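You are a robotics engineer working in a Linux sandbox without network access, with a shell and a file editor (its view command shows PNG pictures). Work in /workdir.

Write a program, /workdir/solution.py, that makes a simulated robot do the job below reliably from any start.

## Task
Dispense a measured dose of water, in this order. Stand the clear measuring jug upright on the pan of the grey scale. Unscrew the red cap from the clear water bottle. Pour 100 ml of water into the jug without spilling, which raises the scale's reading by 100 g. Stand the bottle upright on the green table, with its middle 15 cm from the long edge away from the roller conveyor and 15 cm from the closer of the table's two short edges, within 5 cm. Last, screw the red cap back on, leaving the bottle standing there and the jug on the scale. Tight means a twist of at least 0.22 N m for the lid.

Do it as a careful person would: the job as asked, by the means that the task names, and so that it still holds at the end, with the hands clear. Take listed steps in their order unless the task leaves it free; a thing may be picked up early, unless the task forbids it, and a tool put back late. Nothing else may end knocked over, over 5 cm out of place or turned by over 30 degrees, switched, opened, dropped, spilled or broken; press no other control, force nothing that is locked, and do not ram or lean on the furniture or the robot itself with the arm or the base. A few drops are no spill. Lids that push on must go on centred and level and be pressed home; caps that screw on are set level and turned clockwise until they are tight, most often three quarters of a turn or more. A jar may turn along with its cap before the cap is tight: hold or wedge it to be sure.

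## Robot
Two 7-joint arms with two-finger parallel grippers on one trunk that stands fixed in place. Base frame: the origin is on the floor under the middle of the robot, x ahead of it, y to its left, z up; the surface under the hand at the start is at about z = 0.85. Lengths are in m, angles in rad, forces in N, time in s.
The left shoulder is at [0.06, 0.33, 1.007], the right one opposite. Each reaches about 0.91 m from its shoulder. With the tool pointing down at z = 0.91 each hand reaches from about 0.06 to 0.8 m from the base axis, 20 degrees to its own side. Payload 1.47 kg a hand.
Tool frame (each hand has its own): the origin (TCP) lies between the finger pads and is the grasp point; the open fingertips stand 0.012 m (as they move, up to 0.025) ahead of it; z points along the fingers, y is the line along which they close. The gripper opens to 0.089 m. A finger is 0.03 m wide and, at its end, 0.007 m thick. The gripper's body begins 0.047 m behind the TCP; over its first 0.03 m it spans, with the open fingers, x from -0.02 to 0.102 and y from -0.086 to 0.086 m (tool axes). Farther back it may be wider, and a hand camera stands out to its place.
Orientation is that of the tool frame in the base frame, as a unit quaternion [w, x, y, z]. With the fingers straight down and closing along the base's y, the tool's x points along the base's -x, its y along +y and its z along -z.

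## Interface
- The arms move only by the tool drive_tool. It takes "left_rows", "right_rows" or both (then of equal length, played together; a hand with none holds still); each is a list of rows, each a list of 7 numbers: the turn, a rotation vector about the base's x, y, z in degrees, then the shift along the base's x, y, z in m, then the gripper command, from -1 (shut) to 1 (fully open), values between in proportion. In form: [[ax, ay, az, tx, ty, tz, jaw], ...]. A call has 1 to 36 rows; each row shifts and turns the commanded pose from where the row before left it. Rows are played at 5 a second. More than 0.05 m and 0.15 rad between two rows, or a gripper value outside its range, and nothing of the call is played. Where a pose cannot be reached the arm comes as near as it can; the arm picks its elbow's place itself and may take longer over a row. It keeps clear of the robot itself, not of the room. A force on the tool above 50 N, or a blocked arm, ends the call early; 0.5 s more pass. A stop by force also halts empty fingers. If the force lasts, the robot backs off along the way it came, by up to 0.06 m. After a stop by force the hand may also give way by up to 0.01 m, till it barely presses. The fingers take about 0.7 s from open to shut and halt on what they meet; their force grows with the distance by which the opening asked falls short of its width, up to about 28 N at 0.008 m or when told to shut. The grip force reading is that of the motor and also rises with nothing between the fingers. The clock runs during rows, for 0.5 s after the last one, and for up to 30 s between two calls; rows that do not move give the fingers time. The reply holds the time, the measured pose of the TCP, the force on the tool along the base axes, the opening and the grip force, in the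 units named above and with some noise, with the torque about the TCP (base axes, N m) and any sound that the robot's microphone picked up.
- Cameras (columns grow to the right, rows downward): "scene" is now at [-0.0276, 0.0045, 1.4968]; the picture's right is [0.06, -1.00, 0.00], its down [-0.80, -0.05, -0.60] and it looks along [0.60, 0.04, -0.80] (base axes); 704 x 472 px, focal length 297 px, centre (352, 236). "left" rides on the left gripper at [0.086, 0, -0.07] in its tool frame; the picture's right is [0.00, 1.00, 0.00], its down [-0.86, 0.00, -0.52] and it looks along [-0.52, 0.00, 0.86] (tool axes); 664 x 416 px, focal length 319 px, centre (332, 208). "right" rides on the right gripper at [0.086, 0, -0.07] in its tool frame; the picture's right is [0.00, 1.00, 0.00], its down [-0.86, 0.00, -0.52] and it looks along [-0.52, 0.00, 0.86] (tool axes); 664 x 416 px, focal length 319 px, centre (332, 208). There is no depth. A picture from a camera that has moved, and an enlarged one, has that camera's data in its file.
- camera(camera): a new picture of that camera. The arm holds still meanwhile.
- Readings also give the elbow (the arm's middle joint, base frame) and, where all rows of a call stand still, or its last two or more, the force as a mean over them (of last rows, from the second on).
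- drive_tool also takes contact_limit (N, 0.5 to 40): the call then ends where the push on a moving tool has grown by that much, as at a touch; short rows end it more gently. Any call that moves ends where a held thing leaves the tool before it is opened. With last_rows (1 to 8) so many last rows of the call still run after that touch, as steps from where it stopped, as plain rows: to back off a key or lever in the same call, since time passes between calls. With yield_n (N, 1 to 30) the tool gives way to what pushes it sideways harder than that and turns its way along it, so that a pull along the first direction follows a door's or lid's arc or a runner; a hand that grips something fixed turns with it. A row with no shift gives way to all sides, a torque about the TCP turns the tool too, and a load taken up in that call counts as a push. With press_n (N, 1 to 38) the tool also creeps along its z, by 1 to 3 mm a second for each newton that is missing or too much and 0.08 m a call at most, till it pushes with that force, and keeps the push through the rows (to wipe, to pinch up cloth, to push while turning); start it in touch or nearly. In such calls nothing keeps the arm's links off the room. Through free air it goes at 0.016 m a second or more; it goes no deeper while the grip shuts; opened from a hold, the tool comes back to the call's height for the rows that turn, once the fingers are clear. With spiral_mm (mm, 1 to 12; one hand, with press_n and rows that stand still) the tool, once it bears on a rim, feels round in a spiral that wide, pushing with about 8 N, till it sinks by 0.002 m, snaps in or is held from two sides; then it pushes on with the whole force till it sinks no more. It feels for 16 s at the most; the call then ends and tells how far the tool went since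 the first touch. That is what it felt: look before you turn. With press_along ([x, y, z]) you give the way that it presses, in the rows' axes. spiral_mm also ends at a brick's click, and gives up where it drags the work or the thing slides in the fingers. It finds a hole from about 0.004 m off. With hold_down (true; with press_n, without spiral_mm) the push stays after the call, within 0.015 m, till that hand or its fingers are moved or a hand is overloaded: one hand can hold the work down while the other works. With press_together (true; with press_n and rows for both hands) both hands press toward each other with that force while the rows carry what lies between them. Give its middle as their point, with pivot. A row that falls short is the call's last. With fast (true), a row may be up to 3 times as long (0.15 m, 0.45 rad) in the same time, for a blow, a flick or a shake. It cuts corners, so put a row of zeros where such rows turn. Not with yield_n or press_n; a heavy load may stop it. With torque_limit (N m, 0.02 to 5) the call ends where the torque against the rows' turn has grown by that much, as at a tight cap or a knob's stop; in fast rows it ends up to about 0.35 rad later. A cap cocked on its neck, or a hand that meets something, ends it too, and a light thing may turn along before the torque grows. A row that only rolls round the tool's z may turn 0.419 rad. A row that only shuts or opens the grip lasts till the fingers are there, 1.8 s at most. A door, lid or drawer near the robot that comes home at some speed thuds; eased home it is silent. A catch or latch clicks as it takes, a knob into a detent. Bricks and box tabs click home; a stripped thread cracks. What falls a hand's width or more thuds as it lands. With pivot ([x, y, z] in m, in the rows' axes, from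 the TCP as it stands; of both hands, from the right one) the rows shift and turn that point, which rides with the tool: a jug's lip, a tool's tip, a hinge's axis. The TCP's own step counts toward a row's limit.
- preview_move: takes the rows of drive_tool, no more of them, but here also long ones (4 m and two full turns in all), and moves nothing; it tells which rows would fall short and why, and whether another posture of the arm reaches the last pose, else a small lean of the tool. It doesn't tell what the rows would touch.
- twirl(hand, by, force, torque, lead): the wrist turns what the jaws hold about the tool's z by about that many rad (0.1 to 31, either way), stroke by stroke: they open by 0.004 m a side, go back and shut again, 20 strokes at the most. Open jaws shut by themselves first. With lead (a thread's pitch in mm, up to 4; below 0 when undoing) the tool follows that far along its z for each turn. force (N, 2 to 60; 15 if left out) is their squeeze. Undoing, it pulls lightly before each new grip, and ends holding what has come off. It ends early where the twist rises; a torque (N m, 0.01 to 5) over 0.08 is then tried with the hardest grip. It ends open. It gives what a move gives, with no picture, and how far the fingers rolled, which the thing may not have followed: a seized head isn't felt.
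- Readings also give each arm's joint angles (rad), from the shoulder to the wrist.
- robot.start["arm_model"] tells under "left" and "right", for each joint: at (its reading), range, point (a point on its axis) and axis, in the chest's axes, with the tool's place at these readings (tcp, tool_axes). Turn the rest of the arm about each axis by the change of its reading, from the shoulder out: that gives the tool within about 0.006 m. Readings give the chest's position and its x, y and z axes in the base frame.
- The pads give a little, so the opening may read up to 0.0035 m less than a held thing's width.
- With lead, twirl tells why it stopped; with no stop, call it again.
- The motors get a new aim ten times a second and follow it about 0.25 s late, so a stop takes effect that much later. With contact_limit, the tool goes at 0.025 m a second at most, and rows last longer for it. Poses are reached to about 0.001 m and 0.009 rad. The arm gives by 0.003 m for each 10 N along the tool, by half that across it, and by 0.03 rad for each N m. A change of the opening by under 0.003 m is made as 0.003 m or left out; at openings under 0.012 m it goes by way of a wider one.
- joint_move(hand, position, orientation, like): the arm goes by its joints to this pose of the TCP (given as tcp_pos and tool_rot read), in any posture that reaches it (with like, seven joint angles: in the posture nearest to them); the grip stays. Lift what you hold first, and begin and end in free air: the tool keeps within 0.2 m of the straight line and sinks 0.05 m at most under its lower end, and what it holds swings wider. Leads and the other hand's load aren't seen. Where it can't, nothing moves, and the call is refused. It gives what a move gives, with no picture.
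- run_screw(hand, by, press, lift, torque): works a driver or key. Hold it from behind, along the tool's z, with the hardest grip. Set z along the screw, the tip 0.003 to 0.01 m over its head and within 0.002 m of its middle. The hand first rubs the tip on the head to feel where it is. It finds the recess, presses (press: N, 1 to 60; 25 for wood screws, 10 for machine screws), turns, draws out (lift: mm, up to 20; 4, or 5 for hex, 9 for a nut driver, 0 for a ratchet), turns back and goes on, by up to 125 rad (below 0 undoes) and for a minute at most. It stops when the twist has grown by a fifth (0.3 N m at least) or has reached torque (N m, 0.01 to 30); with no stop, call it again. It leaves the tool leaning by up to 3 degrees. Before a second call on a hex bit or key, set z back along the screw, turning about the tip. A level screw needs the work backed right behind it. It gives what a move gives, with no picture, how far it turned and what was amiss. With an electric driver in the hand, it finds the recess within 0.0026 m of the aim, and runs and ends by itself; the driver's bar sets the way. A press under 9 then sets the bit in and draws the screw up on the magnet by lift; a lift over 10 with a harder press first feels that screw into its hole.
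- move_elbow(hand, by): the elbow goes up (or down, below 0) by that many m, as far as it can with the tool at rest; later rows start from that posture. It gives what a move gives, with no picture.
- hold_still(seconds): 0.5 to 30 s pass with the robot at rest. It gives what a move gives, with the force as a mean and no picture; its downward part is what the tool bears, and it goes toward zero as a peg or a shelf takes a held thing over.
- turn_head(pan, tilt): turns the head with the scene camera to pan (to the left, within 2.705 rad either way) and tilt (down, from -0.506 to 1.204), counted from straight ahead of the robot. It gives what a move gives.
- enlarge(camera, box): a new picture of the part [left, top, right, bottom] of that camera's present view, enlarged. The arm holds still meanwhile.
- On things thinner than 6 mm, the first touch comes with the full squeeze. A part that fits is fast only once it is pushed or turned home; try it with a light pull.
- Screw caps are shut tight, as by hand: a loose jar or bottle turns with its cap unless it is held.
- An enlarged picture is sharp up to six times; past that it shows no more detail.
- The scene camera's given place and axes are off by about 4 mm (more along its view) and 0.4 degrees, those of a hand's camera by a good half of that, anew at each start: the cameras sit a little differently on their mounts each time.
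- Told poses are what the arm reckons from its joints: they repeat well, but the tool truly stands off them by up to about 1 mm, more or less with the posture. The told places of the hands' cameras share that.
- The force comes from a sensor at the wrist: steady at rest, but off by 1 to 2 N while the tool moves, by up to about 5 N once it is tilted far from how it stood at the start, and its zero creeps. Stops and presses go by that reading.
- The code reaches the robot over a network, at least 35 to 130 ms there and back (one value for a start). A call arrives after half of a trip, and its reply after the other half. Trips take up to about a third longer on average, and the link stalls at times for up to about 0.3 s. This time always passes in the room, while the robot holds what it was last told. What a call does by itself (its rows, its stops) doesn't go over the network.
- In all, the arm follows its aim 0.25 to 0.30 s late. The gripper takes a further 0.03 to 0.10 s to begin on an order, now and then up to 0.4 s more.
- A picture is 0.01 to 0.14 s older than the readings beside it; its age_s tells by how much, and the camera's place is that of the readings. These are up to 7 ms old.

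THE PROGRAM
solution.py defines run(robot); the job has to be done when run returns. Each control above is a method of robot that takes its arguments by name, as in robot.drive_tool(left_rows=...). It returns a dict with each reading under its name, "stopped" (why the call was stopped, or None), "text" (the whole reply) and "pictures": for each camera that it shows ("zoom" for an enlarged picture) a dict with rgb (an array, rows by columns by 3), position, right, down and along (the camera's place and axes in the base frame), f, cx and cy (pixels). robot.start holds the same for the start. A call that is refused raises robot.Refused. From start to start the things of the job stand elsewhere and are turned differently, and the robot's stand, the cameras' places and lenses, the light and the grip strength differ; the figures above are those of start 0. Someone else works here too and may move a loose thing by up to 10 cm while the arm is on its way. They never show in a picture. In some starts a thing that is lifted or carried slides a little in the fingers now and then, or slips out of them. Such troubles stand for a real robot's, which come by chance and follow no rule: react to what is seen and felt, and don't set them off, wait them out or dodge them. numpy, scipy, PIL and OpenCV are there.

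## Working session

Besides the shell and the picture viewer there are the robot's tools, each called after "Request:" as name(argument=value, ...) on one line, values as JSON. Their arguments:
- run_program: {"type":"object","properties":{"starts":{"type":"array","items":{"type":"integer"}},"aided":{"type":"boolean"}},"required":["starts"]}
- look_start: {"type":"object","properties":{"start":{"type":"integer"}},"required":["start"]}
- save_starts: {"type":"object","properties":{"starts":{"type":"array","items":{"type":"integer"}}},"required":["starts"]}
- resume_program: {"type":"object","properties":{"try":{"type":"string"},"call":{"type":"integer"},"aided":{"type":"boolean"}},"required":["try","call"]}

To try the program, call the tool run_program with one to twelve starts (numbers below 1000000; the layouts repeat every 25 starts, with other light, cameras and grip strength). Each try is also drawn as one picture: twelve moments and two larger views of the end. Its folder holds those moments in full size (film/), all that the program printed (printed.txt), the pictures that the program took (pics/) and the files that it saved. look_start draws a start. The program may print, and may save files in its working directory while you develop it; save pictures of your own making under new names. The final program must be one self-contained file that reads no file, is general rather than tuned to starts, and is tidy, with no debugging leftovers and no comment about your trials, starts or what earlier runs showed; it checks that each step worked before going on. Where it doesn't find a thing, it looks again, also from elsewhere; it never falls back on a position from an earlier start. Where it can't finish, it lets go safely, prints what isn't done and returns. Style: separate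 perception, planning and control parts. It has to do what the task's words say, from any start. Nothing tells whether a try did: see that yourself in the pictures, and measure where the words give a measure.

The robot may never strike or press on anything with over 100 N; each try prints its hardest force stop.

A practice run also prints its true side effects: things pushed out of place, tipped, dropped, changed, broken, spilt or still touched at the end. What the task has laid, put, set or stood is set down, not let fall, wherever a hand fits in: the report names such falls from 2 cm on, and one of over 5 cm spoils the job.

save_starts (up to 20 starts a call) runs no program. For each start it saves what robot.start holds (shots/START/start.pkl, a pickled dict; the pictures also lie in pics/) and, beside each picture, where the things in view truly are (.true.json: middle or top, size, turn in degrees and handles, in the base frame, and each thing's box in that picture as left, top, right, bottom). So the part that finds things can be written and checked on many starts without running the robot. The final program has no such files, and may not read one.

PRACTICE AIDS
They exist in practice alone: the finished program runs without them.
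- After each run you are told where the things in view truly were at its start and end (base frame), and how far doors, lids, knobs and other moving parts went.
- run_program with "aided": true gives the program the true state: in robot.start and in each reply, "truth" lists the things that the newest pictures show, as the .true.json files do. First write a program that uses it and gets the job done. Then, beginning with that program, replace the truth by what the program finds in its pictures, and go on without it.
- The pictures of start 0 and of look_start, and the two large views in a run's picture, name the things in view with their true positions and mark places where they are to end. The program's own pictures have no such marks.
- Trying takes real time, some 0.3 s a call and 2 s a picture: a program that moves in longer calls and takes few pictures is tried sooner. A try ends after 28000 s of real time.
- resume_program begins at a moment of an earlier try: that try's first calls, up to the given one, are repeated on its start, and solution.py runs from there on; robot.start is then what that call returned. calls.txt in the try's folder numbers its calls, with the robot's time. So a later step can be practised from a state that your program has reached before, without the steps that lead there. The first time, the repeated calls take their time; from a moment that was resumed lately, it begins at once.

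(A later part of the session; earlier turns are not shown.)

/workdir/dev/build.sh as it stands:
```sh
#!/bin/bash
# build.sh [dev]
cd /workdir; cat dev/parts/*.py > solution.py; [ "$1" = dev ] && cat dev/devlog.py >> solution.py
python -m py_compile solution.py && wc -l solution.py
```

```bash
cd /workdir; sed -n 1,420p dev/parts/20_planning.py
```

```text
# ======================================================================================
# Planning
# ======================================================================================

CRUISE_Z = 1.17                 # a hand above this height clears all that is on the table
JUG_LIFT, BOTTLE_LIFT = 0.04, 0.025     # how high they are carried over the table
EXIT_PULLS = (0.0, 0.05, 0.1, -0.05, 0.15, 0.2)     # towards the shoulder, on the way up
FULL_OPENING = 0.089
PINCH_OPENING, PINCH_STANDOFF = 0.042, 0.06     # at the jug's rim
BOTTLE_GRIP_HEIGHT, BOTTLE_GRIP_PITCH = 0.115, np.radians(6.0)
CAP_OPENING = 0.06
CAP_GRIP_HEIGHT = 0.030         # of the TCP over the cap's lower edge
# Heights of the right hand over its place on the shut cap: to look, and to come and go.
SIGHTING_HEIGHT, HOVER_HEIGHT = 0.06, 0.11


def tool_rotation(heading, pitch, roll=0.0):
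    """Fingers towards a heading and pitched down; without roll the camera is on top."""
    along = np.cos(pitch) * heading_vector(heading) - np.sin(pitch) * UP
    camera_side = np.sin(pitch) * heading_vector(heading) + np.cos(pitch) * UP
    return np.c_[camera_side, np.cross(along, camera_side), along] @ turn(UP, roll)


def backed_off(tool, distance):
    return tool.shifted(-distance * tool.R[:, 2])


def in_steps(waypoints, step, turn_step):
    """The poses after the first along straight moves between waypoints, in small steps."""
    poses = []
    for start, end in zip(waypoints, waypoints[1:]):
        distance, angle = start.gap(end)
        count = int(np.ceil(max(distance / step, angle / turn_step, 1.0)))
        poses += [start.towards(end, (k + 1) / count) for k in range(count)]
    return poses


# ---- Arms and obstacles --------------------------------------------------------------

class ArmModel:
    """One arm's kinematics, as the robot tells them."""

    JOINT_MARGIN, WRIST_REACH = 0.15, 0.638
    SEEDS = [(0.5, 0.0, 0.0, 1.5, 0.0, 1.3, roll) for roll in (0.0, 2.0, -2.0)]
    SIDEWAYS_SEEDS = [(1.1, -0.4, -0.1, 2.2, -1.7, 0.8, -1.4)]

    def __init__(self, model, chest):
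        self.readings = np.array(model["at"], float)
        self.limits = np.array(model["range"], float) + [self.JOINT_MARGIN, -self.JOINT_MARGIN]
        self.points = chest.apply(model["point"])
        self.axes = unit(np.array(model["axis"], float)) @ chest.R.T
        tool_axes = Rotation.from_matrix(np.array(model["tool_axes"]).T).as_matrix()
        self.tool = chest @ Pose(np.array(model["tcp"], float), tool_axes)
        self.shoulder = self.points[0]
        self.side = float(np.sign(self.shoulder[1]))
        other_shoulder = standing(self.shoulder * [1.0, -1.0, 1.0], 0.0)
        self.rest_of_robot = [Solid(chest, (-0.5, -0.2, -1.0), (-0.11, 0.2, 0.7)),
                              cylinder(other_shoulder, 0.12, 0.0, 1.4)]

    def heading_to(self, place):
        return heading_of(place - self.shoulder)

    def inward(self, place):
        """The level direction from a place to the shoulder."""
        return -heading_vector(self.heading_to(place))

    def forward(self, joints):
        """The tool's pose, and a point and the axis of each joint."""
        moved, points, axes = Pose(np.zeros(3), np.eye(3)), [], []
        for point, axis, angle in zip(self.points, self.axes, joints - self.readings):
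            points.append(moved.p + moved.R @ point)
            axes.append(moved.R @ axis)
            moved = moved.turned(axes[-1], angle, points[-1])
        return moved @ self.tool, np.array(points), np.array(axes)

    def inverse(self, target, seed, iterations=12):
        """Joint angles near a seed that reach a pose with ease; None if there are none."""
        joints = np.array(seed, float)
        for _ in range(iterations):
            tool, points, axes = self.forward(joints)
            error = np.r_[target.p - tool.p, 0.3 * rotation_vector(target.R @ tool.R.T)]
            if np.linalg.norm(error) < 0.001:
                stretch = np.linalg.norm(points[5] - self.shoulder)
                return joints if stretch < self.WRIST_REACH else None
            jacobian = np.r_[np.cross(axes, tool.p - points).T, 0.3 * axes.T]
            change = jacobian.T @ np.linalg.solve(jacobian @ jacobian.T + 1e-4 * np.eye(6), error)
            joints = np.clip(joints + change / max(1.0, np.abs(change).max() / 0.4), *self.limits.T)
        return None

    def posture(self, target, seeds=None):
        for seed in seeds or self.SEEDS:
            joints = self.inverse(target, seed, iterations=40)
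            if joints is not None:
                return joints
        return None

    def follow(self, joints, poses):
        """The joint angles at each of a row of close poses; None if one is out of reach."""
        postures = []
        for pose in poses:
            joints = self.inverse(pose, joints)
            if joints is None:
                return None
            postures.append(joints)
        return postures

    def spheres(self, postures):
        """Rows of x, y, z and radius that cover the forearm in each posture."""
        shares = np.linspace(0.0, 1.0, 7)[:, None]
        joints = [self.forward(posture)[1] for posture in postures]
        centres = np.concatenate([at[3] + shares * (at[5] - at[3]) for at in joints])
        return np.c_[centres, np.full(len(centres), 0.06)]


def hand_spheres(tools, opening):
    """Rows of x, y, z and radius that cover the hand and its camera at each tool pose."""
    half = opening / 2
    rows = [(0, 0, -0.11, 0.045), (0, 0, -0.15, 0.042), (0, 0, -0.19, 0.045),
            (0, 0, -0.24, 0.05), (-0.045, 0, -0.12, 0.026), (0.05, 0, -0.09, 0.025),
            (0.092, 0, -0.08, 0.022)]
    for side in (1, -1):
        rows += [(0, side * (half + 0.003), 0.005, 0.017), (0, side * (half + 0.01), -0.03, 0.018),
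                 (0, side * (half + 0.021), -0.065, 0.024), (0, side * 0.025, -0.072, 0.026)]
    return placed_spheres(tools, np.array(rows))


def placed_spheres(poses, spheres):
    return np.concatenate([np.c_[pose.apply(spheres[:, :3]), spheres[:, 3]] for pose in poses])


def as_spheres(points, radius):
    return np.c_[points, np.full(len(points), radius)]


JUG_SPHERES = as_spheres(np.r_[
    turned_shape([(z, JUG_FOOT_RADIUS + JUG_FLARE * z) for z in (0.0, 0.07, JUG_HEIGHT)])[::4],
    [(HANDLE_REACH, 0.0, z) for z in (0.04, 0.08, 0.125)], [(-0.07, 0.0, JUG_HEIGHT)]], 0.004)
BOTTLE_SPHERES = as_spheres(turned_shape(
    [(z, np.interp(z, *BOTTLE_PROFILE.T)) for z in np.linspace(0, BOTTLE_HEIGHT, 10)])[::6], 0.002)


@dataclass
class Solid:
    """A box, or a cylinder about z, between two corners in a frame."""
    frame: Pose
    low: tuple
    high: tuple
    is_round: bool = False

    def distance(self, points):
        middle, half = np.add(self.high, self.low) / 2, np.subtract(self.high, self.low) / 2
        beyond = np.abs(self.frame.inverse().apply(points) - middle)
        if self.is_round:
            beyond = np.c_[np.hypot(beyond[:, 0], beyond[:, 1]), beyond[:, 2]]
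            half = half[1:]
        beyond = beyond - half
        return np.linalg.norm(np.maximum(beyond, 0), axis=1) + np.minimum(beyond.max(axis=1), 0)


def cylinder(frame, radius, low, high):
    return Solid(frame, (-radius, -radius, low), (radius, radius, high), is_round=True)


def clearance(spheres, solids):
    return min(float((solid.distance(spheres[:, :3]) - spheres[:, 3]).min()) for solid in solids)


def passing_cost(gap):
    """The cost of passing something at a distance; infinite where it would touch."""
    return np.inf if gap < 0.004 else 60.0 * max(0.0, 0.035 - gap)


def crowding(spheres, solids):
    return sum(passing_cost(clearance(spheres, [solid])) for solid in solids)


@dataclass
class Scene:
    """Where things were last seen."""
    table: Pose
    scale: Pose = None
    jug: Pose = None
    bottle: Pose = None
    capped: bool = True

    @property
    def work_area(self):
        x, y, _ = self.table.p
        return (x - 0.01, x + WORK_DEPTH), (y - 0.01, y + WORK_WIDTH)

    @property
    def pan(self):
        return self.scale.apply(PAN_CENTRE)

    @property
    def goal(self):
        return self.table.apply([GOAL_INSET, GOAL_INSET, 0.0])

    @property
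    def jug_is_on_pan(self):
        return self.jug.tilt < 0.1 and flat_distance(self.jug.p, self.pan) < 0.025

    @property
    def bottle_is_in_place(self):
        return flat_distance(self.bottle.p, self.goal) < 0.025

    def distance_to_scale(self, place):
        return float(self.scale_solid().distance([[place[0], place[1], TABLE_Z + 0.01]])[0])

    def level_at(self, place):
        """The height of what a thing stands on there: the scale or the table."""
        return self.pan[2] if self.distance_to_scale(place) < 0.0 else TABLE_Z

    def has_room_for_jug(self, pose):
        """Whether the jug can be there: over the table, and not within another thing."""
        middle = pose.apply(JUG_LOAD.middle)
        return (self.table.inverse().apply(middle)[:2].min() > 0.02
                and flat_distance(middle, self.bottle.p) > 0.06
                and (pose.tilt < 0.5 or self.distance_to_scale(middle) > 0.0))

    def equipment(self):
        return [Solid(self.table, low, high) for low, high in EQUIPMENT_ZONES]

    def scale_solid(self):
        x, y, _ = np.array(SCALE_SIZE) / 2
        return Solid(self.scale, (-x, -y, 0.0), (x, y, 0.021))

    def surfaces(self):
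        return [Solid(self.table, (0.0, 0.0, -0.8), (1.0, 2.0, 0.0)),
                Solid(self.table, *CLUTTER_ZONE), self.scale_solid()]

    def jug_solids(self):
        return [cylinder(self.jug, JUG_RIM_RADIUS, 0.0, JUG_HEIGHT),
                Solid(self.jug, (-0.072, -0.012, 0.125), (0.0, 0.012, JUG_HEIGHT)),
                Solid(self.jug, (0.0, -0.011, 0.035), (HANDLE_REACH + 0.006, 0.011, 0.137))]

    def bottle_solids(self):
        return [cylinder(self.bottle, BOTTLE_RADIUS, 0.0, 0.19),
                cylinder(self.bottle, 0.025, 0.19, CAP_SEAT + CAP_LENGTH)]


@dataclass
class Route:
    """Waypoints of a tool, with the joint angles at the first and the last."""
    waypoints: list
    first_joints: np.ndarray
    last_joints: np.ndarray
    cost: float

    def backwards(self):
        return Route(self.waypoints[::-1], self.last_joints, self.first_joints, self.cost)


def checked_route(arm, joints, waypoints, opening, solids):
    """The route from the given joint angles on; None where it is blocked or out of reach."""
    poses = [waypoints[0]] + in_steps(waypoints, 0.03, 0.2)
    cost = crowding(hand_spheres(poses, opening), solids)
    postures = arm.follow(joints, poses) if np.isfinite(cost) else None
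    if postures is None:
        return None
    cost += crowding(arm.spheres(postures), solids + arm.rest_of_robot)
    return Route(waypoints, postures[0], postures[-1], cost) if np.isfinite(cost) else None


def cheapest(candidates, patience=4):
    """The cheapest of the first few candidates that exist; None if none does."""
    found = itertools.islice((item for item in candidates if item is not None), patience)
    return min(found, key=lambda item: item.cost, default=None)


def rise_to_cruise(tool, opening):
    spheres = hand_spheres([tool], opening)
    return max(0.0, CRUISE_Z - (spheres[:, 2] - spheres[:, 3]).min())


def exit_waypoints(arm, tool, distance, opening, pull):
    """From a grasp back along the fingers, then up, and by pull towards the shoulder."""
    clear = backed_off(tool, min(distance, rise_to_cruise(tool, opening)))
    rise = rise_to_cruise(clear, opening) * UP
    return [tool, clear, clear.shifted(rise + pull * arm.inward(clear.p))]


def way_out(arm, joints, tool, distance, opening, solids):
    """A route from a grasp to the cruising height; None if there is none."""
    exits = (exit_waypoints(arm, tool, distance, opening, pull) for pull in EXIT_PULLS[:4])
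    return cheapest((checked_route(arm, joints, way, opening, solids) for way in exits), 1)


def way_up(arm, joints, tool, opening, scene):
    """Waypoints to the cruising height from anywhere: straight up, or else back first."""
    distance = BOTTLE_STANDOFF if opening > 0.07 else PINCH_STANDOFF
    things = scene.jug_solids() + scene.bottle_solids()
    route = (way_out(arm, joints, tool, 0.0, opening, scene.equipment() + things)
             or way_out(arm, joints, tool, distance, opening, scene.equipment()))
    if route:
        return route.waypoints
    exits = [exit_waypoints(arm, tool, distance, opening, pull) for pull in EXIT_PULLS]
    return next((way for way in exits if arm.posture(way[-1], [joints]) is not None), exits[2])


def detours(start, end):
    """Polylines from one place to another, the shorter ones first."""
    across = heading_vector(heading_of(end - start) + np.pi / 2)
    yield [start, end]
    for offset in (0.05, -0.05, 0.1, -0.1, 0.16, -0.16):
        for share in (0.5, 0.1, 0.9):
            yield [start, start + share * (end - start) + offset * across, end]


@dataclass
class Load:
    """A carried thing: its spheres, the opening that holds it and the height to carry it at."""
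    spheres: np.ndarray
    opening: float
    lift: float

    @property
    def middle(self):
        return self.spheres[:, 2].max() / 2 * UP


JUG_LOAD = Load(JUG_SPHERES, PINCH_OPENING, JUG_LIFT)
BOTTLE_LOAD = Load(BOTTLE_SPHERES, 2 * BOTTLE_RADIUS, BOTTLE_LIFT)


def carried_poses(load, start, end, line):
    """A load's poses from start to end, its middle along a line, low over the table."""
    lengths = np.r_[0.0, np.cumsum([flat_distance(a, b) + 1e-6 for a, b in zip(line, line[1:])])]
    poses = []
    for share in np.union1d(np.linspace(0.0, 1.0, 9), lengths / lengths[-1]):
        rotation = start.towards(end, share).R
        place = [np.interp(share * lengths[-1], lengths, axis) for axis in np.transpose(line)]
        foot = np.array(place) - rotation @ load.middle
        foot[2] = TABLE_Z + load.lift - (load.spheres[:, :3] @ rotation[2]).min()
        poses.append(Pose(foot, rotation))
    return poses


def carry_route(arm, joints, load, grip, start, end, surfaces, obstacles):
    """The tool's route that lifts a load, takes it round obstacles and holds it over end."""
    near = min(0.02, clearance(placed_spheres([start, end], load.spheres), obstacles) - 0.002)

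    def along(line):
        poses = carried_poses(load, start, end, line)
        gap = clearance(placed_spheres(poses, load.spheres), obstacles)
        route = gap > near and checked_route(arm, joints, [pose @ grip for pose in [start] + poses],
                                             load.opening, surfaces + obstacles)
        if not route:
            return None
        route.cost += passing_cost(max(gap, 0.005)) + 2.0 * sum(map(flat_distance, line, line[1:]))
        return route

    return cheapest(map(along, detours(start.apply(load.middle), end.apply(load.middle))))


# ---- The jug -------------------------------------------------------------------------

def jug_pinch(azimuth, lean, facing):
    """The tool's pose in the jug's frame with one finger inside the wall and one outside.

    The camera looks round the rim one way or the other, and the hand leans back from it.
    """
    outward = heading_vector(azimuth)
    height = JUG_HEIGHT - np.interp(lean, np.radians([25, 40, 55]), [0.023, 0.012, 0.002])
    place = (JUG_FOOT_RADIUS + JUG_FLARE * height - 0.001) * outward + height * UP
    flare = turn(heading_vector(azimuth + np.pi / 2), np.arctan(JUG_FLARE))
    return Pose(place, flare @ tool_rotation(azimuth + facing * np.pi / 2, np.pi / 2 - lean))


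def places_on_pan(arm, scene, grip):
    """Poses of the jug on the pan that keep its handle off the display and the pouring side.

    Those come first at which the hand points away from its shoulder.
    """
    yaws = scene.scale.yaw + np.radians(np.r_[np.arange(60, 121, 15), np.arange(-135, -59, 15)])
    reach = arm.heading_to(scene.pan)
    yaws = sorted(yaws, key=lambda yaw: abs(wrap(yaw + grip.yaw - reach)))
    return [standing(scene.pan, scene.pan[2], yaw) for yaw in yaws[:5]]


def places_on_table(arm, scene, grip):
    """Free poses near a lying jug to stand it up in, the hand pointing away from its shoulder."""
    solids = [scene.scale_solid(), Solid(scene.table, *CLUTTER_ZONE)]
    solids += scene.equipment() + scene.bottle_solids()
    middle = scene.jug.apply(JUG_LOAD.middle)
    places = [middle] + [middle + shift for radius in (0.05, 0.1) for shift in circle(radius, 0, 8)]
    places = [place for place in places if scene.table.inverse().apply(place)[:2].min() > 0.08]
    poses = [standing(place, TABLE_Z, arm.heading_to(place) - grip.yaw + swing)
             for place in places for swing in (0.0, 0.6, -0.6)]
    return [pose for pose in poses
            if clearance(placed_spheres([pose], JUG_SPHERES), solids) > 0.03][:9]


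def jug_delivery(arm, joints, scene, grip, short=0.0):
    """The route that holds the gripped jug over the pan; one that lay, upright over the table.

    It ends by short nearer to the shoulder than the middle of the pan.
    """
    surfaces, obstacles = scene.surfaces(), scene.equipment() + scene.bottle_solids()

    def to(end):
        down = arm.posture(end @ grip)
        if down is None or not way_out(arm, down, end @ grip, PINCH_STANDOFF, PINCH_OPENING,
                                       obstacles):
            return None
        route = carry_route(arm, joints, JUG_LOAD, grip, scene.jug, end, surfaces, obstacles)
        if route:
            route.cost += 0.2 * scene.jug.gap(end)[1]
        return route

    places = places_on_pan if scene.jug.tilt < 0.5 else places_on_table
    return cheapest((to(end.shifted(short * arm.inward(end.p)))
                     for end in places(arm, scene, grip)), patience=2)


@dataclass
class JugGrasp:
    side: str
    grip: Pose
```

```bash
cd /workdir; sed -n 421,630p dev/parts/20_planning.py; cat dev/parts/31_lookout.py
```

```text
    approach: Route
    cost: float


def plan_jug_grasp(arms, scene):
    """A pinch on the jug's rim, clear of spout and handle, from which it can be delivered."""
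    solids = scene.surfaces() + scene.equipment() + scene.bottle_solids()
    is_upright = scene.jug.tilt < 0.5
    leans = np.radians([10, 25, 40] if is_upright else [25, 40, 55])
    standoff = PINCH_STANDOFF if is_upright else 0.09      # to come down well before its mouth
    options = []
    for side, degrees, way, lean, facing in itertools.product(
            arms, range(45, 136, 15), (1, -1), leans, (1, -1)):
        grip = jug_pinch(way * np.radians(degrees), lean, facing)
        tool = scene.jug @ grip
        spheres = hand_spheres([tool, backed_off(tool, standoff)], PINCH_OPENING)
        wrist = backed_off(tool, 0.25).p - arms[side].shoulder
        swing = abs(wrap(tool.yaw - heading_of(wrist)))
        cost = (crowding(spheres, solids) + 4.0 * abs(np.linalg.norm(wrist) - 0.45)
                + 0.3 * swing + abs(lean - np.radians(22)) + 0.002 * abs(degrees - 90)
                + 3.0 * max(0.0, tool.R[2, 2] + 0.7))
        if np.isfinite(cost):
            options.append((cost, side, grip))

    def grasp(option):
        cost, side, grip = option
        arm, tool = arms[side], scene.jug @ grip
        joints = arm.posture(tool)
        leave = joints is not None and way_out(arm, joints, tool, standoff, PINCH_OPENING, solids)
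        carry = leave and jug_delivery(arm, joints, scene, grip)
        if not carry:
            return None
        return JugGrasp(side, grip, leave.backwards(), cost + leave.cost + carry.cost)

    return cheapest(map(grasp, sorted(options, key=lambda option: option[0])))


# ---- The bottle ----------------------------------------------------------------------

# The tool in the frame of the held bottle, whose x is the way that the fingers point.  The
# camera hangs below, which leaves the room over the cap to the other hand.
BOTTLE_GRIP = Pose(BOTTLE_GRIP_HEIGHT * UP, tool_rotation(0.0, BOTTLE_GRIP_PITCH, np.pi))
LIP = np.array([0.0, MOUTH_RADIUS, BOTTLE_HEIGHT])      # the bottle is tipped to its left
BOTTLE_STANDOFF = 0.10
MAX_TILT = np.radians(104.0)
POURER_SPHERES = np.r_[hand_spheres([BOTTLE_GRIP], 2 * BOTTLE_RADIUS), BOTTLE_SPHERES,
                       [(0.0, np.interp(z, *BOTTLE_PROFILE.T), z, 0.0)
                        for z in np.linspace(0.0, BOTTLE_HEIGHT, 120)]]


def plan_bottle_grasp(arm, scene):
    """The approach to a grasp round the bottle's body.

    It begins in a roomy place, where the arm can take up the posture that pouring needs.
    """
    solids = scene.surfaces() + scene.equipment() + scene.jug_solids()
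    reach = arm.heading_to(scene.bottle.p)
    ready = standing((0.45, 0.0), CRUISE_Z, np.radians(-10.0)) @ BOTTLE_GRIP
    joints = arm.posture(ready, arm.SIDEWAYS_SEEDS)

    def approach(degrees, standoff):
        tool = standing(scene.bottle.p, TABLE_Z, reach + np.radians(degrees)) @ BOTTLE_GRIP
        way = [ready] + exit_waypoints(arm, tool, standoff, FULL_OPENING, 0.0)[::-1]
        route = checked_route(arm, joints, way, FULL_OPENING, solids)
        if route:
            route.cost += 0.005 * abs(degrees - 30)
        return route

    return cheapest(approach(degrees, standoff) for standoff in (BOTTLE_STANDOFF, 0.07)
                    for degrees in (30, 40, 22, 50, 60, 70, 14, 80, 90, 5))


def bottle_route(arm, joints, scene, grip, start, end):
    """The route that carries the upright bottle to a pose over end."""
    return carry_route(arm, joints, BOTTLE_LOAD, grip, start, end, scene.surfaces(),
                       scene.equipment() + scene.jug_solids() + [scene.scale_solid()])


def plan_bottle_move(arm, joints, scene, grip, bottle, places):
    """The route that holds the bottle over one of some places, with room to let go there."""

    def to(place, degrees):
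        end = standing(place, TABLE_Z, arm.heading_to(place) + np.radians(degrees))
        route = bottle_route(arm, joints, scene, grip, bottle, end)
        leave = route and way_out(arm, route.last_joints, route.waypoints[-1], BOTTLE_STANDOFF,
                                  FULL_OPENING, scene.jug_solids())
        return route if leave else None

    return cheapest((to(place, degrees) for place in places for degrees in (30, 22, 40, 14, 50)),
                    patience=1)


def pouring_pose(jug, heading, tilt):
    """The bottle's pose at a tilt: its lip comes in over the jug, the rest clears the rim."""
    rotation = turn(UP, heading) @ turn((-1.0, 0.0, 0.0), tilt)
    past_rim = np.interp(tilt, np.radians([0.0, 55.0]), [-0.11, 0.04])
    lip = (past_rim - JUG_RIM_RADIUS) * heading_vector(heading + np.pi / 2)
    spheres = placed_spheres([Pose(lip - rotation @ LIP, rotation)], POURER_SPHERES)
    undersides = spheres[:, 2] - spheres[:, 3]
    beside = np.hypot(spheres[:, 0], spheres[:, 1]) - spheres[:, 3] - JUG_RIM_RADIUS - 0.014
    over_jug = jug.p[2] + JUG_HEIGHT + 0.016 - (undersides + 4.0 * np.maximum(beside, 0.0)).min()
    over_table = TABLE_Z + BOTTLE_LIFT + 0.02 * min(1.0, tilt / 0.3) - undersides.min()
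    return Pose(np.r_[jug.p[:2], max(over_jug, over_table)] + lip - rotation @ LIP, rotation)


def tilting_path(jug, heading, grip, start, end):
    """The tool's poses that take the bottle on from one tilt to another."""
    count = max(1, int(np.ceil(abs(end - start) / np.radians(3.4))))
    return [pouring_pose(jug, heading, tilt) @ grip
            for tilt in np.linspace(start, end, count + 1)[1:]]


def plan_pour(arm, joints, scene, grip, bottle):
    """The heading to pour at, and the route that takes the bottle beside the jug."""
    solids = scene.surfaces() + scene.equipment() + scene.jug_solids()
    reach = arm.heading_to(scene.jug.p)
    for degrees in (14, 22, 6, 30, 38, -2):
        heading = reach + np.radians(degrees)
        route = bottle_route(arm, joints, scene, grip, bottle, pouring_pose(scene.jug, heading, 0))
        tilting = tilting_path(scene.jug, heading, grip, 0.0, MAX_TILT)
        if route and checked_route(arm, route.last_joints, tilting, BOTTLE_LOAD.opening, solids):
            return heading, route
    return None


def water_kept(tilts):
    """The grams of water that stay in the bottle at each tilt."""
    step = 0.002
    x, y, z = np.meshgrid(*[np.arange(-0.039, 0.04, step)] * 2, np.arange(0.003, BOTTLE_HEIGHT, step))
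    within = np.hypot(x, y) < np.interp(z, *BOTTLE_PROFILE.T) - 0.001
    y, z = y[within] - LIP[1], z[within] - LIP[2]
    return np.array([np.clip(0.5 + (y * np.sin(tilt) - z * np.cos(tilt)) / step, 0, 1).sum()
                     for tilt in tilts]) * step ** 3 * 1e6


# ---- The cap -------------------------------------------------------------------------

# The tool in the frame of the cap, whose origin is the middle of its lower edge.
CAP_GRIP = Pose(CAP_GRIP_HEIGHT * UP, tool_rotation(0.0, np.pi / 2))


def over_neck(foot, heading, height, grip=CAP_GRIP):
    """The tool's pose that has the cap level, at a height over its seat on the bottle."""
    return standing(foot, foot[2] + CAP_SEAT + height, heading) @ grip


def reaches_over(arm, place):
    """Whether the hand can work on the cap of a bottle that stands there."""
    return arm.posture(over_neck(place, arm.heading_to(place), HOVER_HEIGHT)) is not None


def watching_place(arm, foot):
    """The place nearest to a bottle's foot that the hand reaches over."""
    places = (foot + short * arm.inward(foot) for short in np.arange(0.0, 0.2, 0.02))
    return next((place for place in places if reaches_over(arm, place)), foot)


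def spare_places(scene, solids):
    """Places on the right hand's side of the table, each with its distance from some solids."""
    places = scene.table.apply(level_grid((0.08, 0.33), (0.06, 0.31), 0.03, 0.0).reshape(-1, 3))
    return places, np.min([solid.distance(places + 0.01 * UP) for solid in solids], axis=0)


def uncapping_places(arm, scene):
    """Free places for the bottle, other than its last, that the hand reaches over with ease."""
    places, room = spare_places(scene, scene.jug_solids() + [scene.scale_solid()])
    places = sorted(places[room > BOTTLE_RADIUS + 0.03],
                    key=lambda place: flat_distance(place, scene.bottle.p))
    return (place for place in places if flat_distance(place, scene.goal) > 0.07
            and reaches_over(arm, place - 0.02 * arm.inward(place)))


def place_for_cap(scene):
    """A pose on the table, as far as can be from the things."""
    places, room = spare_places(
        scene, scene.jug_solids() + scene.bottle_solids() + [scene.scale_solid()])
    return standing(places[np.argmax(room)], TABLE_Z)


def plan_cap_grasp(arm, scene, cap):
    """The route down to a cap on the table, or to its place there."""
    solids = (scene.equipment() + scene.jug_solids() + scene.bottle_solids()
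              + [scene.scale_solid()])
    reach = arm.heading_to(cap.p)

    def at_heading(degrees):
        tool = standing(cap.p, TABLE_Z, reach + np.radians(degrees)) @ CAP_GRIP
        joints = arm.posture(tool)
        leave = joints is not None and way_out(arm, joints, tool, PINCH_STANDOFF, CAP_OPENING, solids)
        return leave.backwards() if leave else None

    return cheapest(map(at_heading, (0, 30, -30, 60, -60, 90, -90, 135, -135)))


def reading_poses(arm, scene, mount):
    """Tool poses, with joint angles, from which the hand's camera sees display and jug."""
    for back, aside, height, heading in ((0.12, 0.02, 0.5, 40), (0.18, 0.04, 0.5, 40),
                                         (0.05, 0.05, 0.48, 40), (0.22, 0.0, 0.5, 30)):
        rotation = tool_rotation(np.radians(heading), np.radians(55.0))
        camera = scene.scale.apply(np.add(PAN_CENTRE, (aside, back, height)))
        tool = Pose(camera - rotation @ mount, rotation)
        joints = arm.posture(tool)
        if joints is not None:
            yield tool, joints


class Lookout:
    """Keeps the scene up to date, looking again and from elsewhere where need be."""

    SURE_JUG, SURE_SCALE = 0.43, 0.42      # the least match of an outline that is believed

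    def __init__(self, rig):
        self.rig = rig
        self.scene = Scene(self.search("table", lambda camera: find_table(camera.look())))

    def search(self, name, see):
        """What see makes of the head's view; failing that, of other views."""
        for pan in (0.0, 0.3, -0.3):
            self.rig.turn_head(pan)
            found = see(self.rig.head)
            if found is not None:
                return found
        for hand in self.rig.hands.values():
            if hand.load is None and hand.pose.p[2] > CRUISE_Z:
                side = hand.arm.side
                pose = Pose(np.array([0.36, 0.1 * side, 1.35]), tool_rotation(-0.4 * side, 0.7))
                hand.jump(pose)
                found = see(hand.camera)
                hand.park()
                if found is not None:
                    return found
        raise JobError(f"the {name} is nowhere to be seen")

    def see_scale(self, camera):
        if self.scene.scale:
            near = self.scene.scale.p
            found = find_scale([camera.zoom(near, 0.14)], square_around(near, 0.02))
            if found.quality > self.SURE_SCALE:
                return found.pose
        near = find_scale([camera.look()], self.scene.work_area).pose.p
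        found = find_scale([camera.zoom(near, 0.14)], square_around(near, 0.02))
        return found.pose if found.quality > self.SURE_SCALE else None

    def see_jug_near(self, camera, jug, reach):
        view = camera.zoom(jug.apply(JUG_HEIGHT / 2 * UP), 0.11 + reach)
        found = refind_jug([view], jug, reach)
        z = self.scene.level_at(found.pose.p)
        if found.pose.tilt < 0.5 and abs(z - found.pose.p[2]) > 0.005:
            found = find_upright_jug([view], square_around(found.pose.p, 0.03), z)
        return found.pose if found.quality > self.SURE_JUG else None

    def see_jug(self, camera):
        found = self.scene.jug and self.see_jug_near(camera, self.scene.jug, 0.03)
        if found:
            return found
        (front, back), (right, left) = self.scene.work_area
        sightings = []
        for y in (left - 0.24, right + 0.2):
            centre = np.array([(front + back) / 2, y, TABLE_Z + 0.05])
            views, area = [camera.zoom(centre, 0.25)], ((front, back), (y - 0.24, y + 0.24))
            guesses = [find_upright_jug(views, area, TABLE_Z), find_lying_jug(views, area)]
            sightings += [guess for guess in guesses if self.scene.has_room_for_jug(guess.pose)]
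        best = max(sightings, key=lambda guess: guess.quality, default=None)
        return best and self.see_jug_near(camera, best.pose, 0.03)

    def see_bottle(self, camera):
        scene = self.scene
        if scene.bottle:
            view = camera.zoom(scene.bottle.p + CAP_SEAT * UP, 0.14)
            foot = find_bottle(view, square_around(scene.bottle.p, 0.14), scene.capped)
            if foot is not None:
                return standing(foot, TABLE_Z)
        foot = find_bottle(camera.look(), scene.work_area, scene.capped)
        return None if foot is None else standing(foot, TABLE_Z)

    def sees_cap_on_bottle(self):
        foot = self.scene.bottle.p
        view = self.rig.head.zoom(foot + CAP_SEAT * UP, 0.06)
        return find_bottle(view, square_around(foot, 0.04), capped=True) is not None

    def see_loose_cap(self, camera):
        (front, back), (right, left) = area = self.scene.work_area
        for y in (right + 0.2, left - 0.24):
            foot = find_loose_cap(camera.zoom(np.array([(front + back) / 2, y, TABLE_Z]), 0.3), area)
            if foot is not None:
                return standing(foot, TABLE_Z)
        return None

    def update(self, *names):
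        for name in names:
            setattr(self.scene, name, self.search(name, getattr(self, f"see_{name}")))

    def confirm(self, name):
        """Raise a setback if the head sees a thing away from where it was."""
        seen = getattr(self, f"see_{name}")(self.rig.head)
        if seen and flat_distance(seen.p, getattr(self.scene, name).p) > 0.02:
            setattr(self.scene, name, seen)
            raise Setback(f"the {name} has been moved")
```

```bash
cd /workdir; cat dev/parts/32_steps.py
```

```text
class Job:
    """The steps of the job.  After a setback, each can be begun again from its start."""

    ATTEMPTS = 5

    def __init__(self, robot):
        self.rig = Rig(robot)
        self.left, self.right = self.rig.hands["left"], self.rig.hands["right"]
        self.lookout = self.scene = None
        self.bottle_grip = BOTTLE_GRIP      # the left tool in the frame of the held bottle
        self.dry_reading = None             # of the scale with the empty jug
        self.pour_heading, self.tilt = 0.0, 0.0

    def attempt(self, step):
        for left_to_try in reversed(range(self.ATTEMPTS)):
            try:
                if left_to_try < self.ATTEMPTS - 1 and self.lookout:
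                    self.clear_up()
                return step()
            except Setback as setback:
                if not left_to_try:
                    raise JobError(setback) from setback
                print(f"Trying again: {setback}.")

    def survey(self):
        self.left.park()
        self.right.park()
        self.lookout = Lookout(self.rig)
        self.scene = self.lookout.scene
        self.lookout.update("scale", "bottle", "jug")

    # ---- Letting go ------------------------------------------------------------------

    def lower(self, hand, distance):
        """Bring what the hand holds straight down onto a surface about so far below it."""
        if not hand.move([hand.pose.shifted(-(distance + 0.015) * UP)], step=0.004, touch=3.0):
            raise Setback(f"the {hand.load} found nothing to stand on")

    def back_away(self, hand):
        if rise_to_cruise(hand.pose, hand.width) > 0.005:
            hand.move(way_up(hand.arm, hand.joints, hand.pose, hand.width, self.scene)[1:])

    def withdraw(self, hand):
        self.back_away(hand)
        hand.park()

    def free_hands(self):
        """Set down the jug or the bottle, and take both hands aside.  The cap stays held."""
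        for hand in (self.right, self.left):
            hand.gripped = hand.load
            if hand.load == "bottle" and self.tilt > 0.0:
                self.right_bottle()
            if hand.load in ("jug", "bottle"):
                hand.move([hand.pose.shifted(-0.08 * UP)], step=0.004, touch=3.0)
            if hand.load != "cap":
                hand.open(max(PINCH_OPENING, hand.width + 0.02))
            self.withdraw(hand)
        self.tilt = 0.0

    def clear_up(self):
        self.free_hands()
        if not self.scene.capped and not self.right.load:
            self.scene.capped = self.lookout.sees_cap_on_bottle()
        self.lookout.update("scale", "bottle", "jug")

    def put_all_down(self):
        """Leave everything standing on the table, with the hands clear."""
        self.free_hands()
        if self.right.load:
            _, before, _ = self.reach_for_cap(place_for_cap(self.scene))
            self.right.move([before], step=0.015)
            self.lower(self.right, PINCH_STANDOFF)
            self.right.open(CAP_OPENING)
            self.withdraw(self.right)

    # ---- The jug ---------------------------------------------------------------------

    def place_jug(self):
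        for _ in range(4):
            if self.scene.jug_is_on_pan:
                return
            self.carry_jug(self.pinch_jug())
            self.lookout.update("scale", "jug")
        raise JobError("the jug doesn't stay on the middle of the pan")

    def pinch_jug(self):
        """Take the jug by its rim; gives the hand that has it."""
        scene = self.scene
        arms = {side: hand.arm for side, hand in self.rig.hands.items() if not hand.load}
        grasp = plan_jug_grasp(arms, scene)
        if grasp is None:
            raise JobError("no hand can reach the jug's rim")
        hand = self.rig.hands[grasp.side]
        above, before, _ = grasp.approach.waypoints
        hand.jump(above, grasp.approach.first_joints)
        hand.open(PINCH_OPENING)
        self.lookout.confirm("bottle")
        hand.feel_to(before, step=0.01)
        self.rig.wait(0.5)
        seen = refind_jug([hand.camera.look()], scene.jug, 0.03)
        shift = seen.pose.apply(JUG_LOAD.middle) - scene.jug.apply(JUG_LOAD.middle)
        if seen.quality < 0.3 or np.linalg.norm(shift) > 0.025:
            raise Setback("the jug has been moved")
        scene.jug = scene.jug.shifted(shift)
        hand.feel_to(before.shifted(shift))
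        hand.feel_to(scene.jug @ grasp.grip)
        hand.grip("jug")
        views = [hand.camera.look(), self.rig.head.zoom(scene.jug.apply(JUG_LOAD.middle), 0.14)]
        seen = refit_pinched_jug(views, scene.jug, hand.pose.p)
        if seen.quality > 0.35:
            scene.jug = seen.pose
        return hand

    def carry_jug(self, hand):
        scene = self.scene
        grip = scene.jug.inverse() @ hand.pose
        route = cheapest((jug_delivery(hand.arm, hand.joints, scene, grip, short)
                          for short in (0.0, 0.007, 0.014)), patience=1)
        if route is None:
            raise Setback("the jug can't be carried as it is held")
        _, lifted, *onward = route.waypoints
        hand.lift(lifted)
        if not hand.carry(onward):
            scene.jug = hand.pose @ grip.inverse()
            if scene.distance_to_scale(scene.jug.p) > JUG_FOOT_RADIUS - 0.005:
                raise Setback("the jug has slipped or met something")
            # It would topple if it were let go on the scale's edge.
            hand.move([pose.shifted(0.03 * UP) for pose in (hand.pose, onward[-1])], step=0.008)
        jug = hand.pose @ grip.inverse()
        scene.jug = standing(jug.p, scene.level_at(jug.p), jug.yaw)
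        self.lookout.confirm("scale")
        self.lower(hand, jug.p[2] - scene.jug.p[2])
        hand.open(PINCH_OPENING)
        self.withdraw(hand)

    # ---- Holding the bottle ----------------------------------------------------------

    def see_neck(self, camera, foot, reach=0.02):
        view = camera.zoom(foot + CAP_SEAT * UP, reach + 0.025)
        found = find_bottle(view, square_around(foot, reach + 0.02), self.scene.capped)
        if found is None:
            raise Setback("the bottle's neck isn't under the hand")
        return found

    def sight_neck(self):
        """Find the bottle's axis exactly, from two opposite views whose errors cancel."""
        right, foot = self.right, self.scene.bottle.p
        place, reach = watching_place(right.arm, foot), right.arm.heading_to(foot)
        if flat_distance(right.pose.p, place) > 0.03:
            right.jump(over_neck(place, reach - np.pi / 2, HOVER_HEIGHT))
        first = np.sign(wrap(right.pose.yaw - reach)) * np.pi / 2
        seen = []
        for swings in ([first], [0.0, -first]):
            right.move([over_neck(place, reach + swing, SIGHTING_HEIGHT) for swing in swings])
            self.rig.wait(0.5)
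            seen.append(self.see_neck(right.camera, foot))
        if flat_distance(*seen) > 0.025:
            raise Setback("the bottle has been moved")
        right.camera.correct((seen[1] - seen[0]) / 2)
        self.scene.bottle = standing(np.mean(seen, axis=0), TABLE_Z, self.scene.bottle.yaw)

    def hold_bottle(self):
        """Take the standing bottle in the left hand, while the right one watches its neck."""
        scene, left, right = self.scene, self.left, self.right
        if left.load:
            return
        self.lookout.update("bottle")
        route = plan_bottle_grasp(left.arm, scene)
        if route is None:
            raise JobError("the left hand can't reach round the bottle")
        ready, above, before, grasp = route.waypoints
        left.jump(ready, route.first_joints)
        left.open()
        left.move([above])
        self.lookout.confirm("bottle")
        left.feel_to(before, step=0.01)
        self.lookout.confirm("bottle")
        scene.bottle = grasp @ BOTTLE_GRIP.inverse()
        self.grip_bottle(distances=(0.06, 0.03, 0.0))

    def grip_bottle(self, distances):
        """Bring the open left hand up to the bottle by stages, and shut it."""
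        scene, left = self.scene, self.left
        self.sight_neck()
        for distance in distances:
            left.feel_to(backed_off(scene.bottle @ BOTTLE_GRIP, distance))
            neck = self.see_neck(self.right.camera, scene.bottle.p)
            if flat_distance(neck, scene.bottle.p) > 0.004:
                raise Setback("the bottle has been moved")
        left.grip("bottle")
        self.sight_neck()
        self.bottle_grip = scene.bottle.inverse() @ left.pose

    def carry_bottle(self, route):
        """Take the held bottle along a route; gives the grams of water in it."""
        _, lifted, *onward = route.waypoints
        water = self.left.lift(lifted) / 0.00981 - BOTTLE_MASS_G
        arrived = self.left.carry(onward)
        bottle = self.left.pose @ self.bottle_grip.inverse()
        self.scene.bottle = standing(bottle.p, TABLE_Z, bottle.yaw)
        if not arrived:
            raise Setback("the bottle has slipped or met something")
        return water

    def move_bottle(self, places):
        """Stand the held bottle on the first of some places that will do, and grip it anew."""
        left = self.left
        self.back_away(self.right)
        route = plan_bottle_move(left.arm, left.joints, self.scene, self.bottle_grip,
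                                 left.pose @ self.bottle_grip.inverse(), places)
        if route is None:
            raise Setback("the left hand can't move the bottle as it is held")
        self.carry_bottle(route)
        self.lower(left, BOTTLE_LIFT)
        left.open()
        self.grip_bottle(distances=(0.0,))

    def open_bottle(self):
        if not self.scene.capped:
            return
        self.hold_bottle()
        if not reaches_over(self.right.arm, self.scene.bottle.p):
            self.move_bottle(uncapping_places(self.right.arm, self.scene))
        right, foot = self.right, self.scene.bottle.p
        right.open(CAP_OPENING)
        right.settle_at(over_neck(foot, 0.0, 0.03))
        right.feel_to(over_neck(foot, 0.0, 0.0))
        if not any("come off" in right.twirl(by=-12.0, force=40.0, lead=-3.0) for _ in range(3)):
            raise Setback("the cap doesn't come off")
        right.grip("cap")
        self.scene.capped = False
        right.move([right.pose.shifted(0.04 * UP)], step=0.006)
        right.move([right.pose.shifted(0.06 * UP)])
        right.unwind()

    # ---- Pouring ---------------------------------------------------------------------

    def read_scale(self):
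        scale = self.scene.scale
        return read_display(self.right.camera.zoom(scale.apply(DISPLAY_CENTRE), 0.055), scale)

    def steady_grams(self):
        """The reading once it has come to rest; None if the display can't be read."""
        last = None
        for _ in range(6):
            self.rig.wait(1.0)
            grams = self.read_scale()
            if grams is not None and grams == last:
                break
            last = grams
        return last

    def watch_scale(self):
        """Bring the right hand's camera to where it reads the display; gives the reading."""
        camera = self.right.camera
        for pose, joints in reading_poses(self.right.arm, self.scene, camera.mounted.position):
            self.right.jump(pose, joints)
            self.scene.scale = self.lookout.see_scale(camera) or self.scene.scale
            grams = self.steady_grams()
            if grams is not None:
                return grams
        raise Setback("the scale's display can't be read")

    def confirm_jug(self):
        jug = self.lookout.see_jug_near(self.right.camera, self.scene.jug, 0.025)
        if jug is None or flat_distance(jug.p, self.scene.pan) > 0.04:
            raise Setback("the jug isn't on the pan")
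        return jug

    def pour(self):
        self.place_jug()
        self.open_bottle()
        self.hold_bottle()
        scene, left = self.scene, self.left
        grams = self.watch_scale()
        scene.jug = self.confirm_jug()
        if self.dry_reading is None:
            self.dry_reading = grams
        plan = plan_pour(left.arm, left.joints, scene, self.bottle_grip, scene.bottle)
        if plan is None:
            raise Setback("the left hand can't tip the bottle over the jug")
        self.pour_heading, route = plan
        water = self.carry_bottle(route)
        if flat_distance(self.confirm_jug().p, scene.jug.p) > 0.01:
            raise Setback("the jug has been moved")
        doser = Doser(water, self.dry_reading + DOSE_G - grams)
        while not doser.is_done:
            if doser.tilt >= MAX_TILT:
                raise JobError("no more water comes")
            self.pour_a_dash(doser)
            grams = self.steady_grams() or self.watch_scale()
            doser.note(self.dry_reading + DOSE_G - grams)
        self.tip_through([0.0], 0.06)
        print(f"Poured {grams - self.dry_reading} g.")

    def tip_through(self, tilts, turn_step, touch=None):
        """Tip the bottle to each tilt in turn; one that is repeated is held for a row."""
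        path = []
        for start, end in zip([self.tilt] + tilts, tilts):
            path += tilting_path(self.scene.jug, self.pour_heading, self.bottle_grip, start, end)
        try:
            return self.left.move(path, step=0.015, turn_step=turn_step, touch=touch)
        finally:
            reached = (self.left.pose @ self.bottle_grip.inverse()).tilt
            self.tilt = reached if self.left.aim is None else tilts[-1]

    def right_bottle(self):
        """Tip the bottle back with care; if its foot meets the table, it has slid down."""
        for _ in range(6):
            if not self.tip_through([0.0], 0.06, touch=6.0):
                return
            self.bottle_grip = self.bottle_grip.shifted(0.015 * UP)

    def check_lip(self):
        """Make up for any slide of the tipped bottle in the fingers."""
        bottle = self.left.pose @ self.bottle_grip.inverse()
        for camera in (self.right.camera, self.rig.head):
            slide = bottle_slide(camera.zoom(bottle.apply((CAP_SEAT - 0.02) * UP), 0.07), bottle)
            if slide is not None:
                break
        else:
            raise Setback("the bottle's neck isn't where it should be")
        if np.linalg.norm(slide) < 0.01:
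            return
        self.bottle_grip = self.bottle_grip.shifted(-slide)
        if self.bottle_grip.gap(BOTTLE_GRIP)[0] > 0.03:
            raise Setback("the bottle has slid too far in the fingers")
        self.tip_through([self.tilt], 0.03)

    def pour_a_dash(self, doser):
        resting = doser.tilt - doser.PAUSE
        if self.tilt < resting - doser.PAUSE:
            self.tip_through([resting - doser.PAUSE], 0.06)
        self.check_lip()
        held = [doser.tilt] * round(doser.seconds * ROWS_PER_SECOND)
        self.tip_through([doser.tilt] + held + [resting], 0.03)

    # ---- Closing the bottle ----------------------------------------------------------

    def stand_bottle(self):
        self.hold_bottle()
        self.move_bottle([self.scene.goal])
        if not self.scene.bottle_is_in_place:
            raise Setback("the bottle isn't in its place")

    def reach_for_cap(self, cap):
        """Bring the right hand high over a place on the table; gives the waypoints down to it."""
        route = plan_cap_grasp(self.right.arm, self.scene, cap)
        if route is None:
            raise JobError("the right hand can't reach the cap's place on the table")
        self.right.jump(route.waypoints[0], route.first_joints)
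        return route.waypoints

    def fetch_cap(self):
        """Pick the cap up from the table."""
        right = self.right
        self.free_hands()
        cap = self.lookout.search("cap", self.lookout.see_loose_cap)
        _, before, grasp = self.reach_for_cap(cap)
        right.open(CAP_OPENING)
        right.feel_to(before, step=0.01)
        self.rig.wait(0.5)
        foot = find_loose_cap(right.camera.zoom(cap.p, 0.06), square_around(cap.p, 0.035))
        if foot is None:
            raise Setback("the cap has been moved")
        right.move([before.shifted(foot - cap.p)])
        right.feel_to(grasp.shifted(foot - cap.p))
        right.grip("cap")
        self.withdraw(right)

    def sight_held_cap(self, heading):
        """The right tool in the frame of its cap, as two cameras set right on the neck see it."""
        right, foot = self.right, self.scene.bottle.p
        right.move([over_neck(foot, angle, SIGHTING_HEIGHT) for angle in (0.0, heading)])
        self.rig.wait(0.5)
        views = []
        for camera in (right.camera, self.rig.head):
            view = camera.zoom(foot + (CAP_SEAT + 0.05) * UP, 0.06)
            seen = find_bottle(view, square_around(foot, 0.04), capped=False)
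            if seen is not None:
                views.append(view.moved(Pose(foot - seen, np.eye(3))))
        cap = find_held_cap(views, right.pose @ CAP_GRIP.inverse()) if len(views) == 2 else None
        return cap and cap.inverse() @ right.pose

    def set_cap_on_neck(self, heading):
        """Bring the cap down over the neck, and let go once it rests on the thread."""
        right, foot = self.right, self.scene.bottle.p
        seen = self.sight_held_cap(heading)
        grip = seen or CAP_GRIP
        if grip.gap(CAP_GRIP)[0] > 0.023:
            self.put_all_down()
            raise Setback("the cap has slid too far into the hand")

        def is_on_rim():
            return (right.pose @ grip.inverse()).p[2] - foot[2] - CAP_SEAT > CAP_REST + 0.005

        right.settle_at(over_neck(foot, heading, 0.03, grip))
        if not right.move([over_neck(foot, heading, -0.02, grip)], step=0.002, touch=3.0):
            raise Setback("the cap finds no neck")
        if is_on_rim() or not seen:
            right.feel_in()
        if is_on_rim():
            raise Setback("the cap doesn't go over the neck")
        right.open(CAP_OPENING)
        self.scene.capped = True

    def cap_is_seated(self):
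        foot = self.scene.bottle.p
        rises = (cap_rise(camera.zoom(foot + CAP_SEAT * UP, 0.05), foot)
                 for camera in (self.rig.head, self.right.camera))
        return any(rise is not None and rise < 0.002 for rise in rises)

    def close_bottle(self):
        if not self.scene.capped and not self.right.load:
            self.fetch_cap()
        self.hold_bottle()
        if not self.scene.bottle_is_in_place:
            self.stand_bottle()
        right, foot = self.right, self.scene.bottle.p
        heading = heading_of(foot - self.rig.head.mounted.position)
        if right.load:
            self.set_cap_on_neck(heading)
        right.open(CAP_OPENING)
        right.settle_at(over_neck(foot, heading, CAP_REST))
        if not any("rose to the torque" in right.twirl(by=12.0, force=30.0, lead=3.0,
                                                       torque=CAP_TORQUE) for _ in range(2)):
            raise Setback("the cap doesn't get tight")
        right.open(CAP_OPENING)
        right.move([right.pose.shifted(0.05 * UP)])
        self.rig.wait(0.5)
        if not self.cap_is_seated():
            self.open_bottle()
            raise Setback("the cap had got tight before it was down")

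    def finish(self):
        self.withdraw(self.right)
        self.left.open()
        self.withdraw(self.left)
        self.lookout.update("scale", "bottle", "jug")
        self.place_jug()
        if not self.scene.bottle_is_in_place:
            self.stand_bottle()
            raise Setback("the bottle had left its place")


def run(robot):
    job = Job(robot)
    steps = [("find the things", job.survey),
             ("stand the jug on the scale", job.place_jug),
             ("unscrew the cap", job.open_bottle),
             ("pour the water", job.pour),
             ("stand the bottle in its place", job.stand_bottle),
             ("screw the cap on", job.close_bottle),
             ("clear the hands", job.finish)]
    for done, (_, step) in enumerate(steps):
        try:
            job.attempt(step)
        except JobError as error:
            print(f"Stopped: {error}. Not done: {'; '.join(name for name, _ in steps[done:])}.")
            break
    else:
        print("All steps are done.")
        return
    try:
        if job.scene:
            job.put_all_down()
    except (Setback, JobError) as error:
        print(f"The hands could not be cleared: {error}.")
```

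```bash
cd /workdir; dev/build.sh dev; cat dev/devlog.py; cat dev/lg.sh; ls runs | tail -20
```

```text
2246 solution.py


# ---- dev logging (not in the final file)
import functools, traceback
np.set_printoptions(precision=4, suppress=True, linewidth=200)
_LOG = open("log.txt", "w", buffering=1)
_N = [0]
_TR = {}
def _fmt(x):
    if isinstance(x, Sighting): return f"S({_fmt(x.pose)} q={x.quality:.2f})"
    if isinstance(x, Pose): return f"P({x.p} z{x.R[:,2].round(2)} yaw {np.degrees(x.yaw):.0f} tilt {np.degrees(x.tilt):.0f})"
    if isinstance(x, tuple): return "(" + ", ".join(map(_fmt, x)) + ")"
    return str(x)[:200]
_call = Rig.call
def _logged(self, control, **a):
    _N[0] += 1
    try: r = _call(self, control, **a)
    except Setback as e:
        print(_N[0], control, "REFUSED", e, file=_LOG); raise
    side = a.get("hand") or ("left" if "left_rows" in a else "right" if "right_rows" in a else None)
    line = f"{_N[0]} t={r.get('time_s')} {control} " + " ".join(f"{k}={len(v) if k.endswith('rows') else v}" for k, v in a.items() if k not in ("position", "orientation", "like"))
    if side: line += f" | {r[side+'_tcp_pos']} q{[round(x,1) for x in r[side+'_joint angles']]} F{r[side+'_ft_force']} T{r[side+'_ft_torque']} w{r[side+'_grip_width']}"
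    if control == "hold_still": line += f" L F{r['left_ft_force']} T{r['left_ft_torque']} R F{r['right_ft_force']}"
    ex = {k: v for k, v in r.items() if not k.startswith(("left", "right", "chest", "head", "truth", "pictures", "text", "time")) and v}
    if ex: line += f" {ex}"
    print(line, file=_LOG)
    t = r.get("truth")
    if t:
        if isinstance(t, dict): t = t.get("things", t)
        for x in t:
            v = (x.get("centre") or x.get("top"), x.get("yaw"), x.get("tilt"))
            short = {"measuring jug": "jug", "deionised water bottle": "bottle", "lid": "cap", "kitchen scale pan": "pan"}.get(x["name"])
            if short and v[0][0] < 0.85 and _TR.get(x["name"]) != v:
                _TR[x["name"]] = v
                held = [h for h in self.hands.values() if h.load == short]
                extra = f" INHAND {held[0].pose.inverse().apply(np.array(v[0], float)).round(4)}" if held else ""
                print("      truth", short, *v, extra, file=_LOG)
    return r
Rig.call = _logged
def _wrap(f, name):
    @functools.wraps(f)
    def g(*a, **k):
        r = f(*a, **k); print("   ", name, "->", _fmt(r), file=_LOG); return r
    return g
for _n in "find_table find_scale find_upright_jug find_lying_jug refit_pinched_jug find_bottle cap_rise find_held_cap bottle_slide find_loose_cap read_display".split() + globals().get("_MORE", []):
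    if _n in globals(): globals()[_n] = _wrap(globals()[_n], _n)
def _step(f, name):
    @functools.wraps(f)
    def g(*a, **k):
        print("==", name, file=_LOG)
        try: r = f(*a, **k)
        except Exception as e:
            print("== exception in", name, repr(e), file=_LOG); raise
        if r is not None: print("==", name, "->", _fmt(r), file=_LOG)
        return r
    return g
for _n, _f in list(vars(Job).items()):
    if callable(_f) and not _n.startswith("_") and _n not in ("read_scale", "tip_through", "steady_grams", "pour_a_dash", "check_lip", "see_neck", "attempt"): setattr(Job, _n, _step(_f, _n))
_dn = Doser.note
def _dn2(self, missing):
    print(f"    DASH {np.degrees(self.tilt):.2f} {self.seconds:.1f}s kept {self.kept:.0f} -> missing {missing}", file=_LOG); _dn(self, missing)
Doser.note = _dn2
_rf = Hand.resting_force
def _rf2(self, *a):
    r = _rf(self, *a); print("    REST", self.side, self.load, r, file=_LOG); return r
Hand.resting_force = _rf2
#!/bin/bash
# lg.sh run from to : compact log excerpt by line numbers
sed -n "$2,$3p" /workdir/runs/$1/log.txt | grep -v "^== \(back_away\|withdraw\|free_hands\)\|exception in" | sed 's/; the commanded pose.*//; s/the force on the tool/F/' | cut -c1-${4:-210}
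029_start126
029_start127
029_start128
029_start129
029_start130
029_start131
029_start132
029_start133
030_start128
030_start153
030_start178
030_start203
030_start228
030_start253
031_start153
031_start228
031_start278
031_start303
031_start328
031_start353
```

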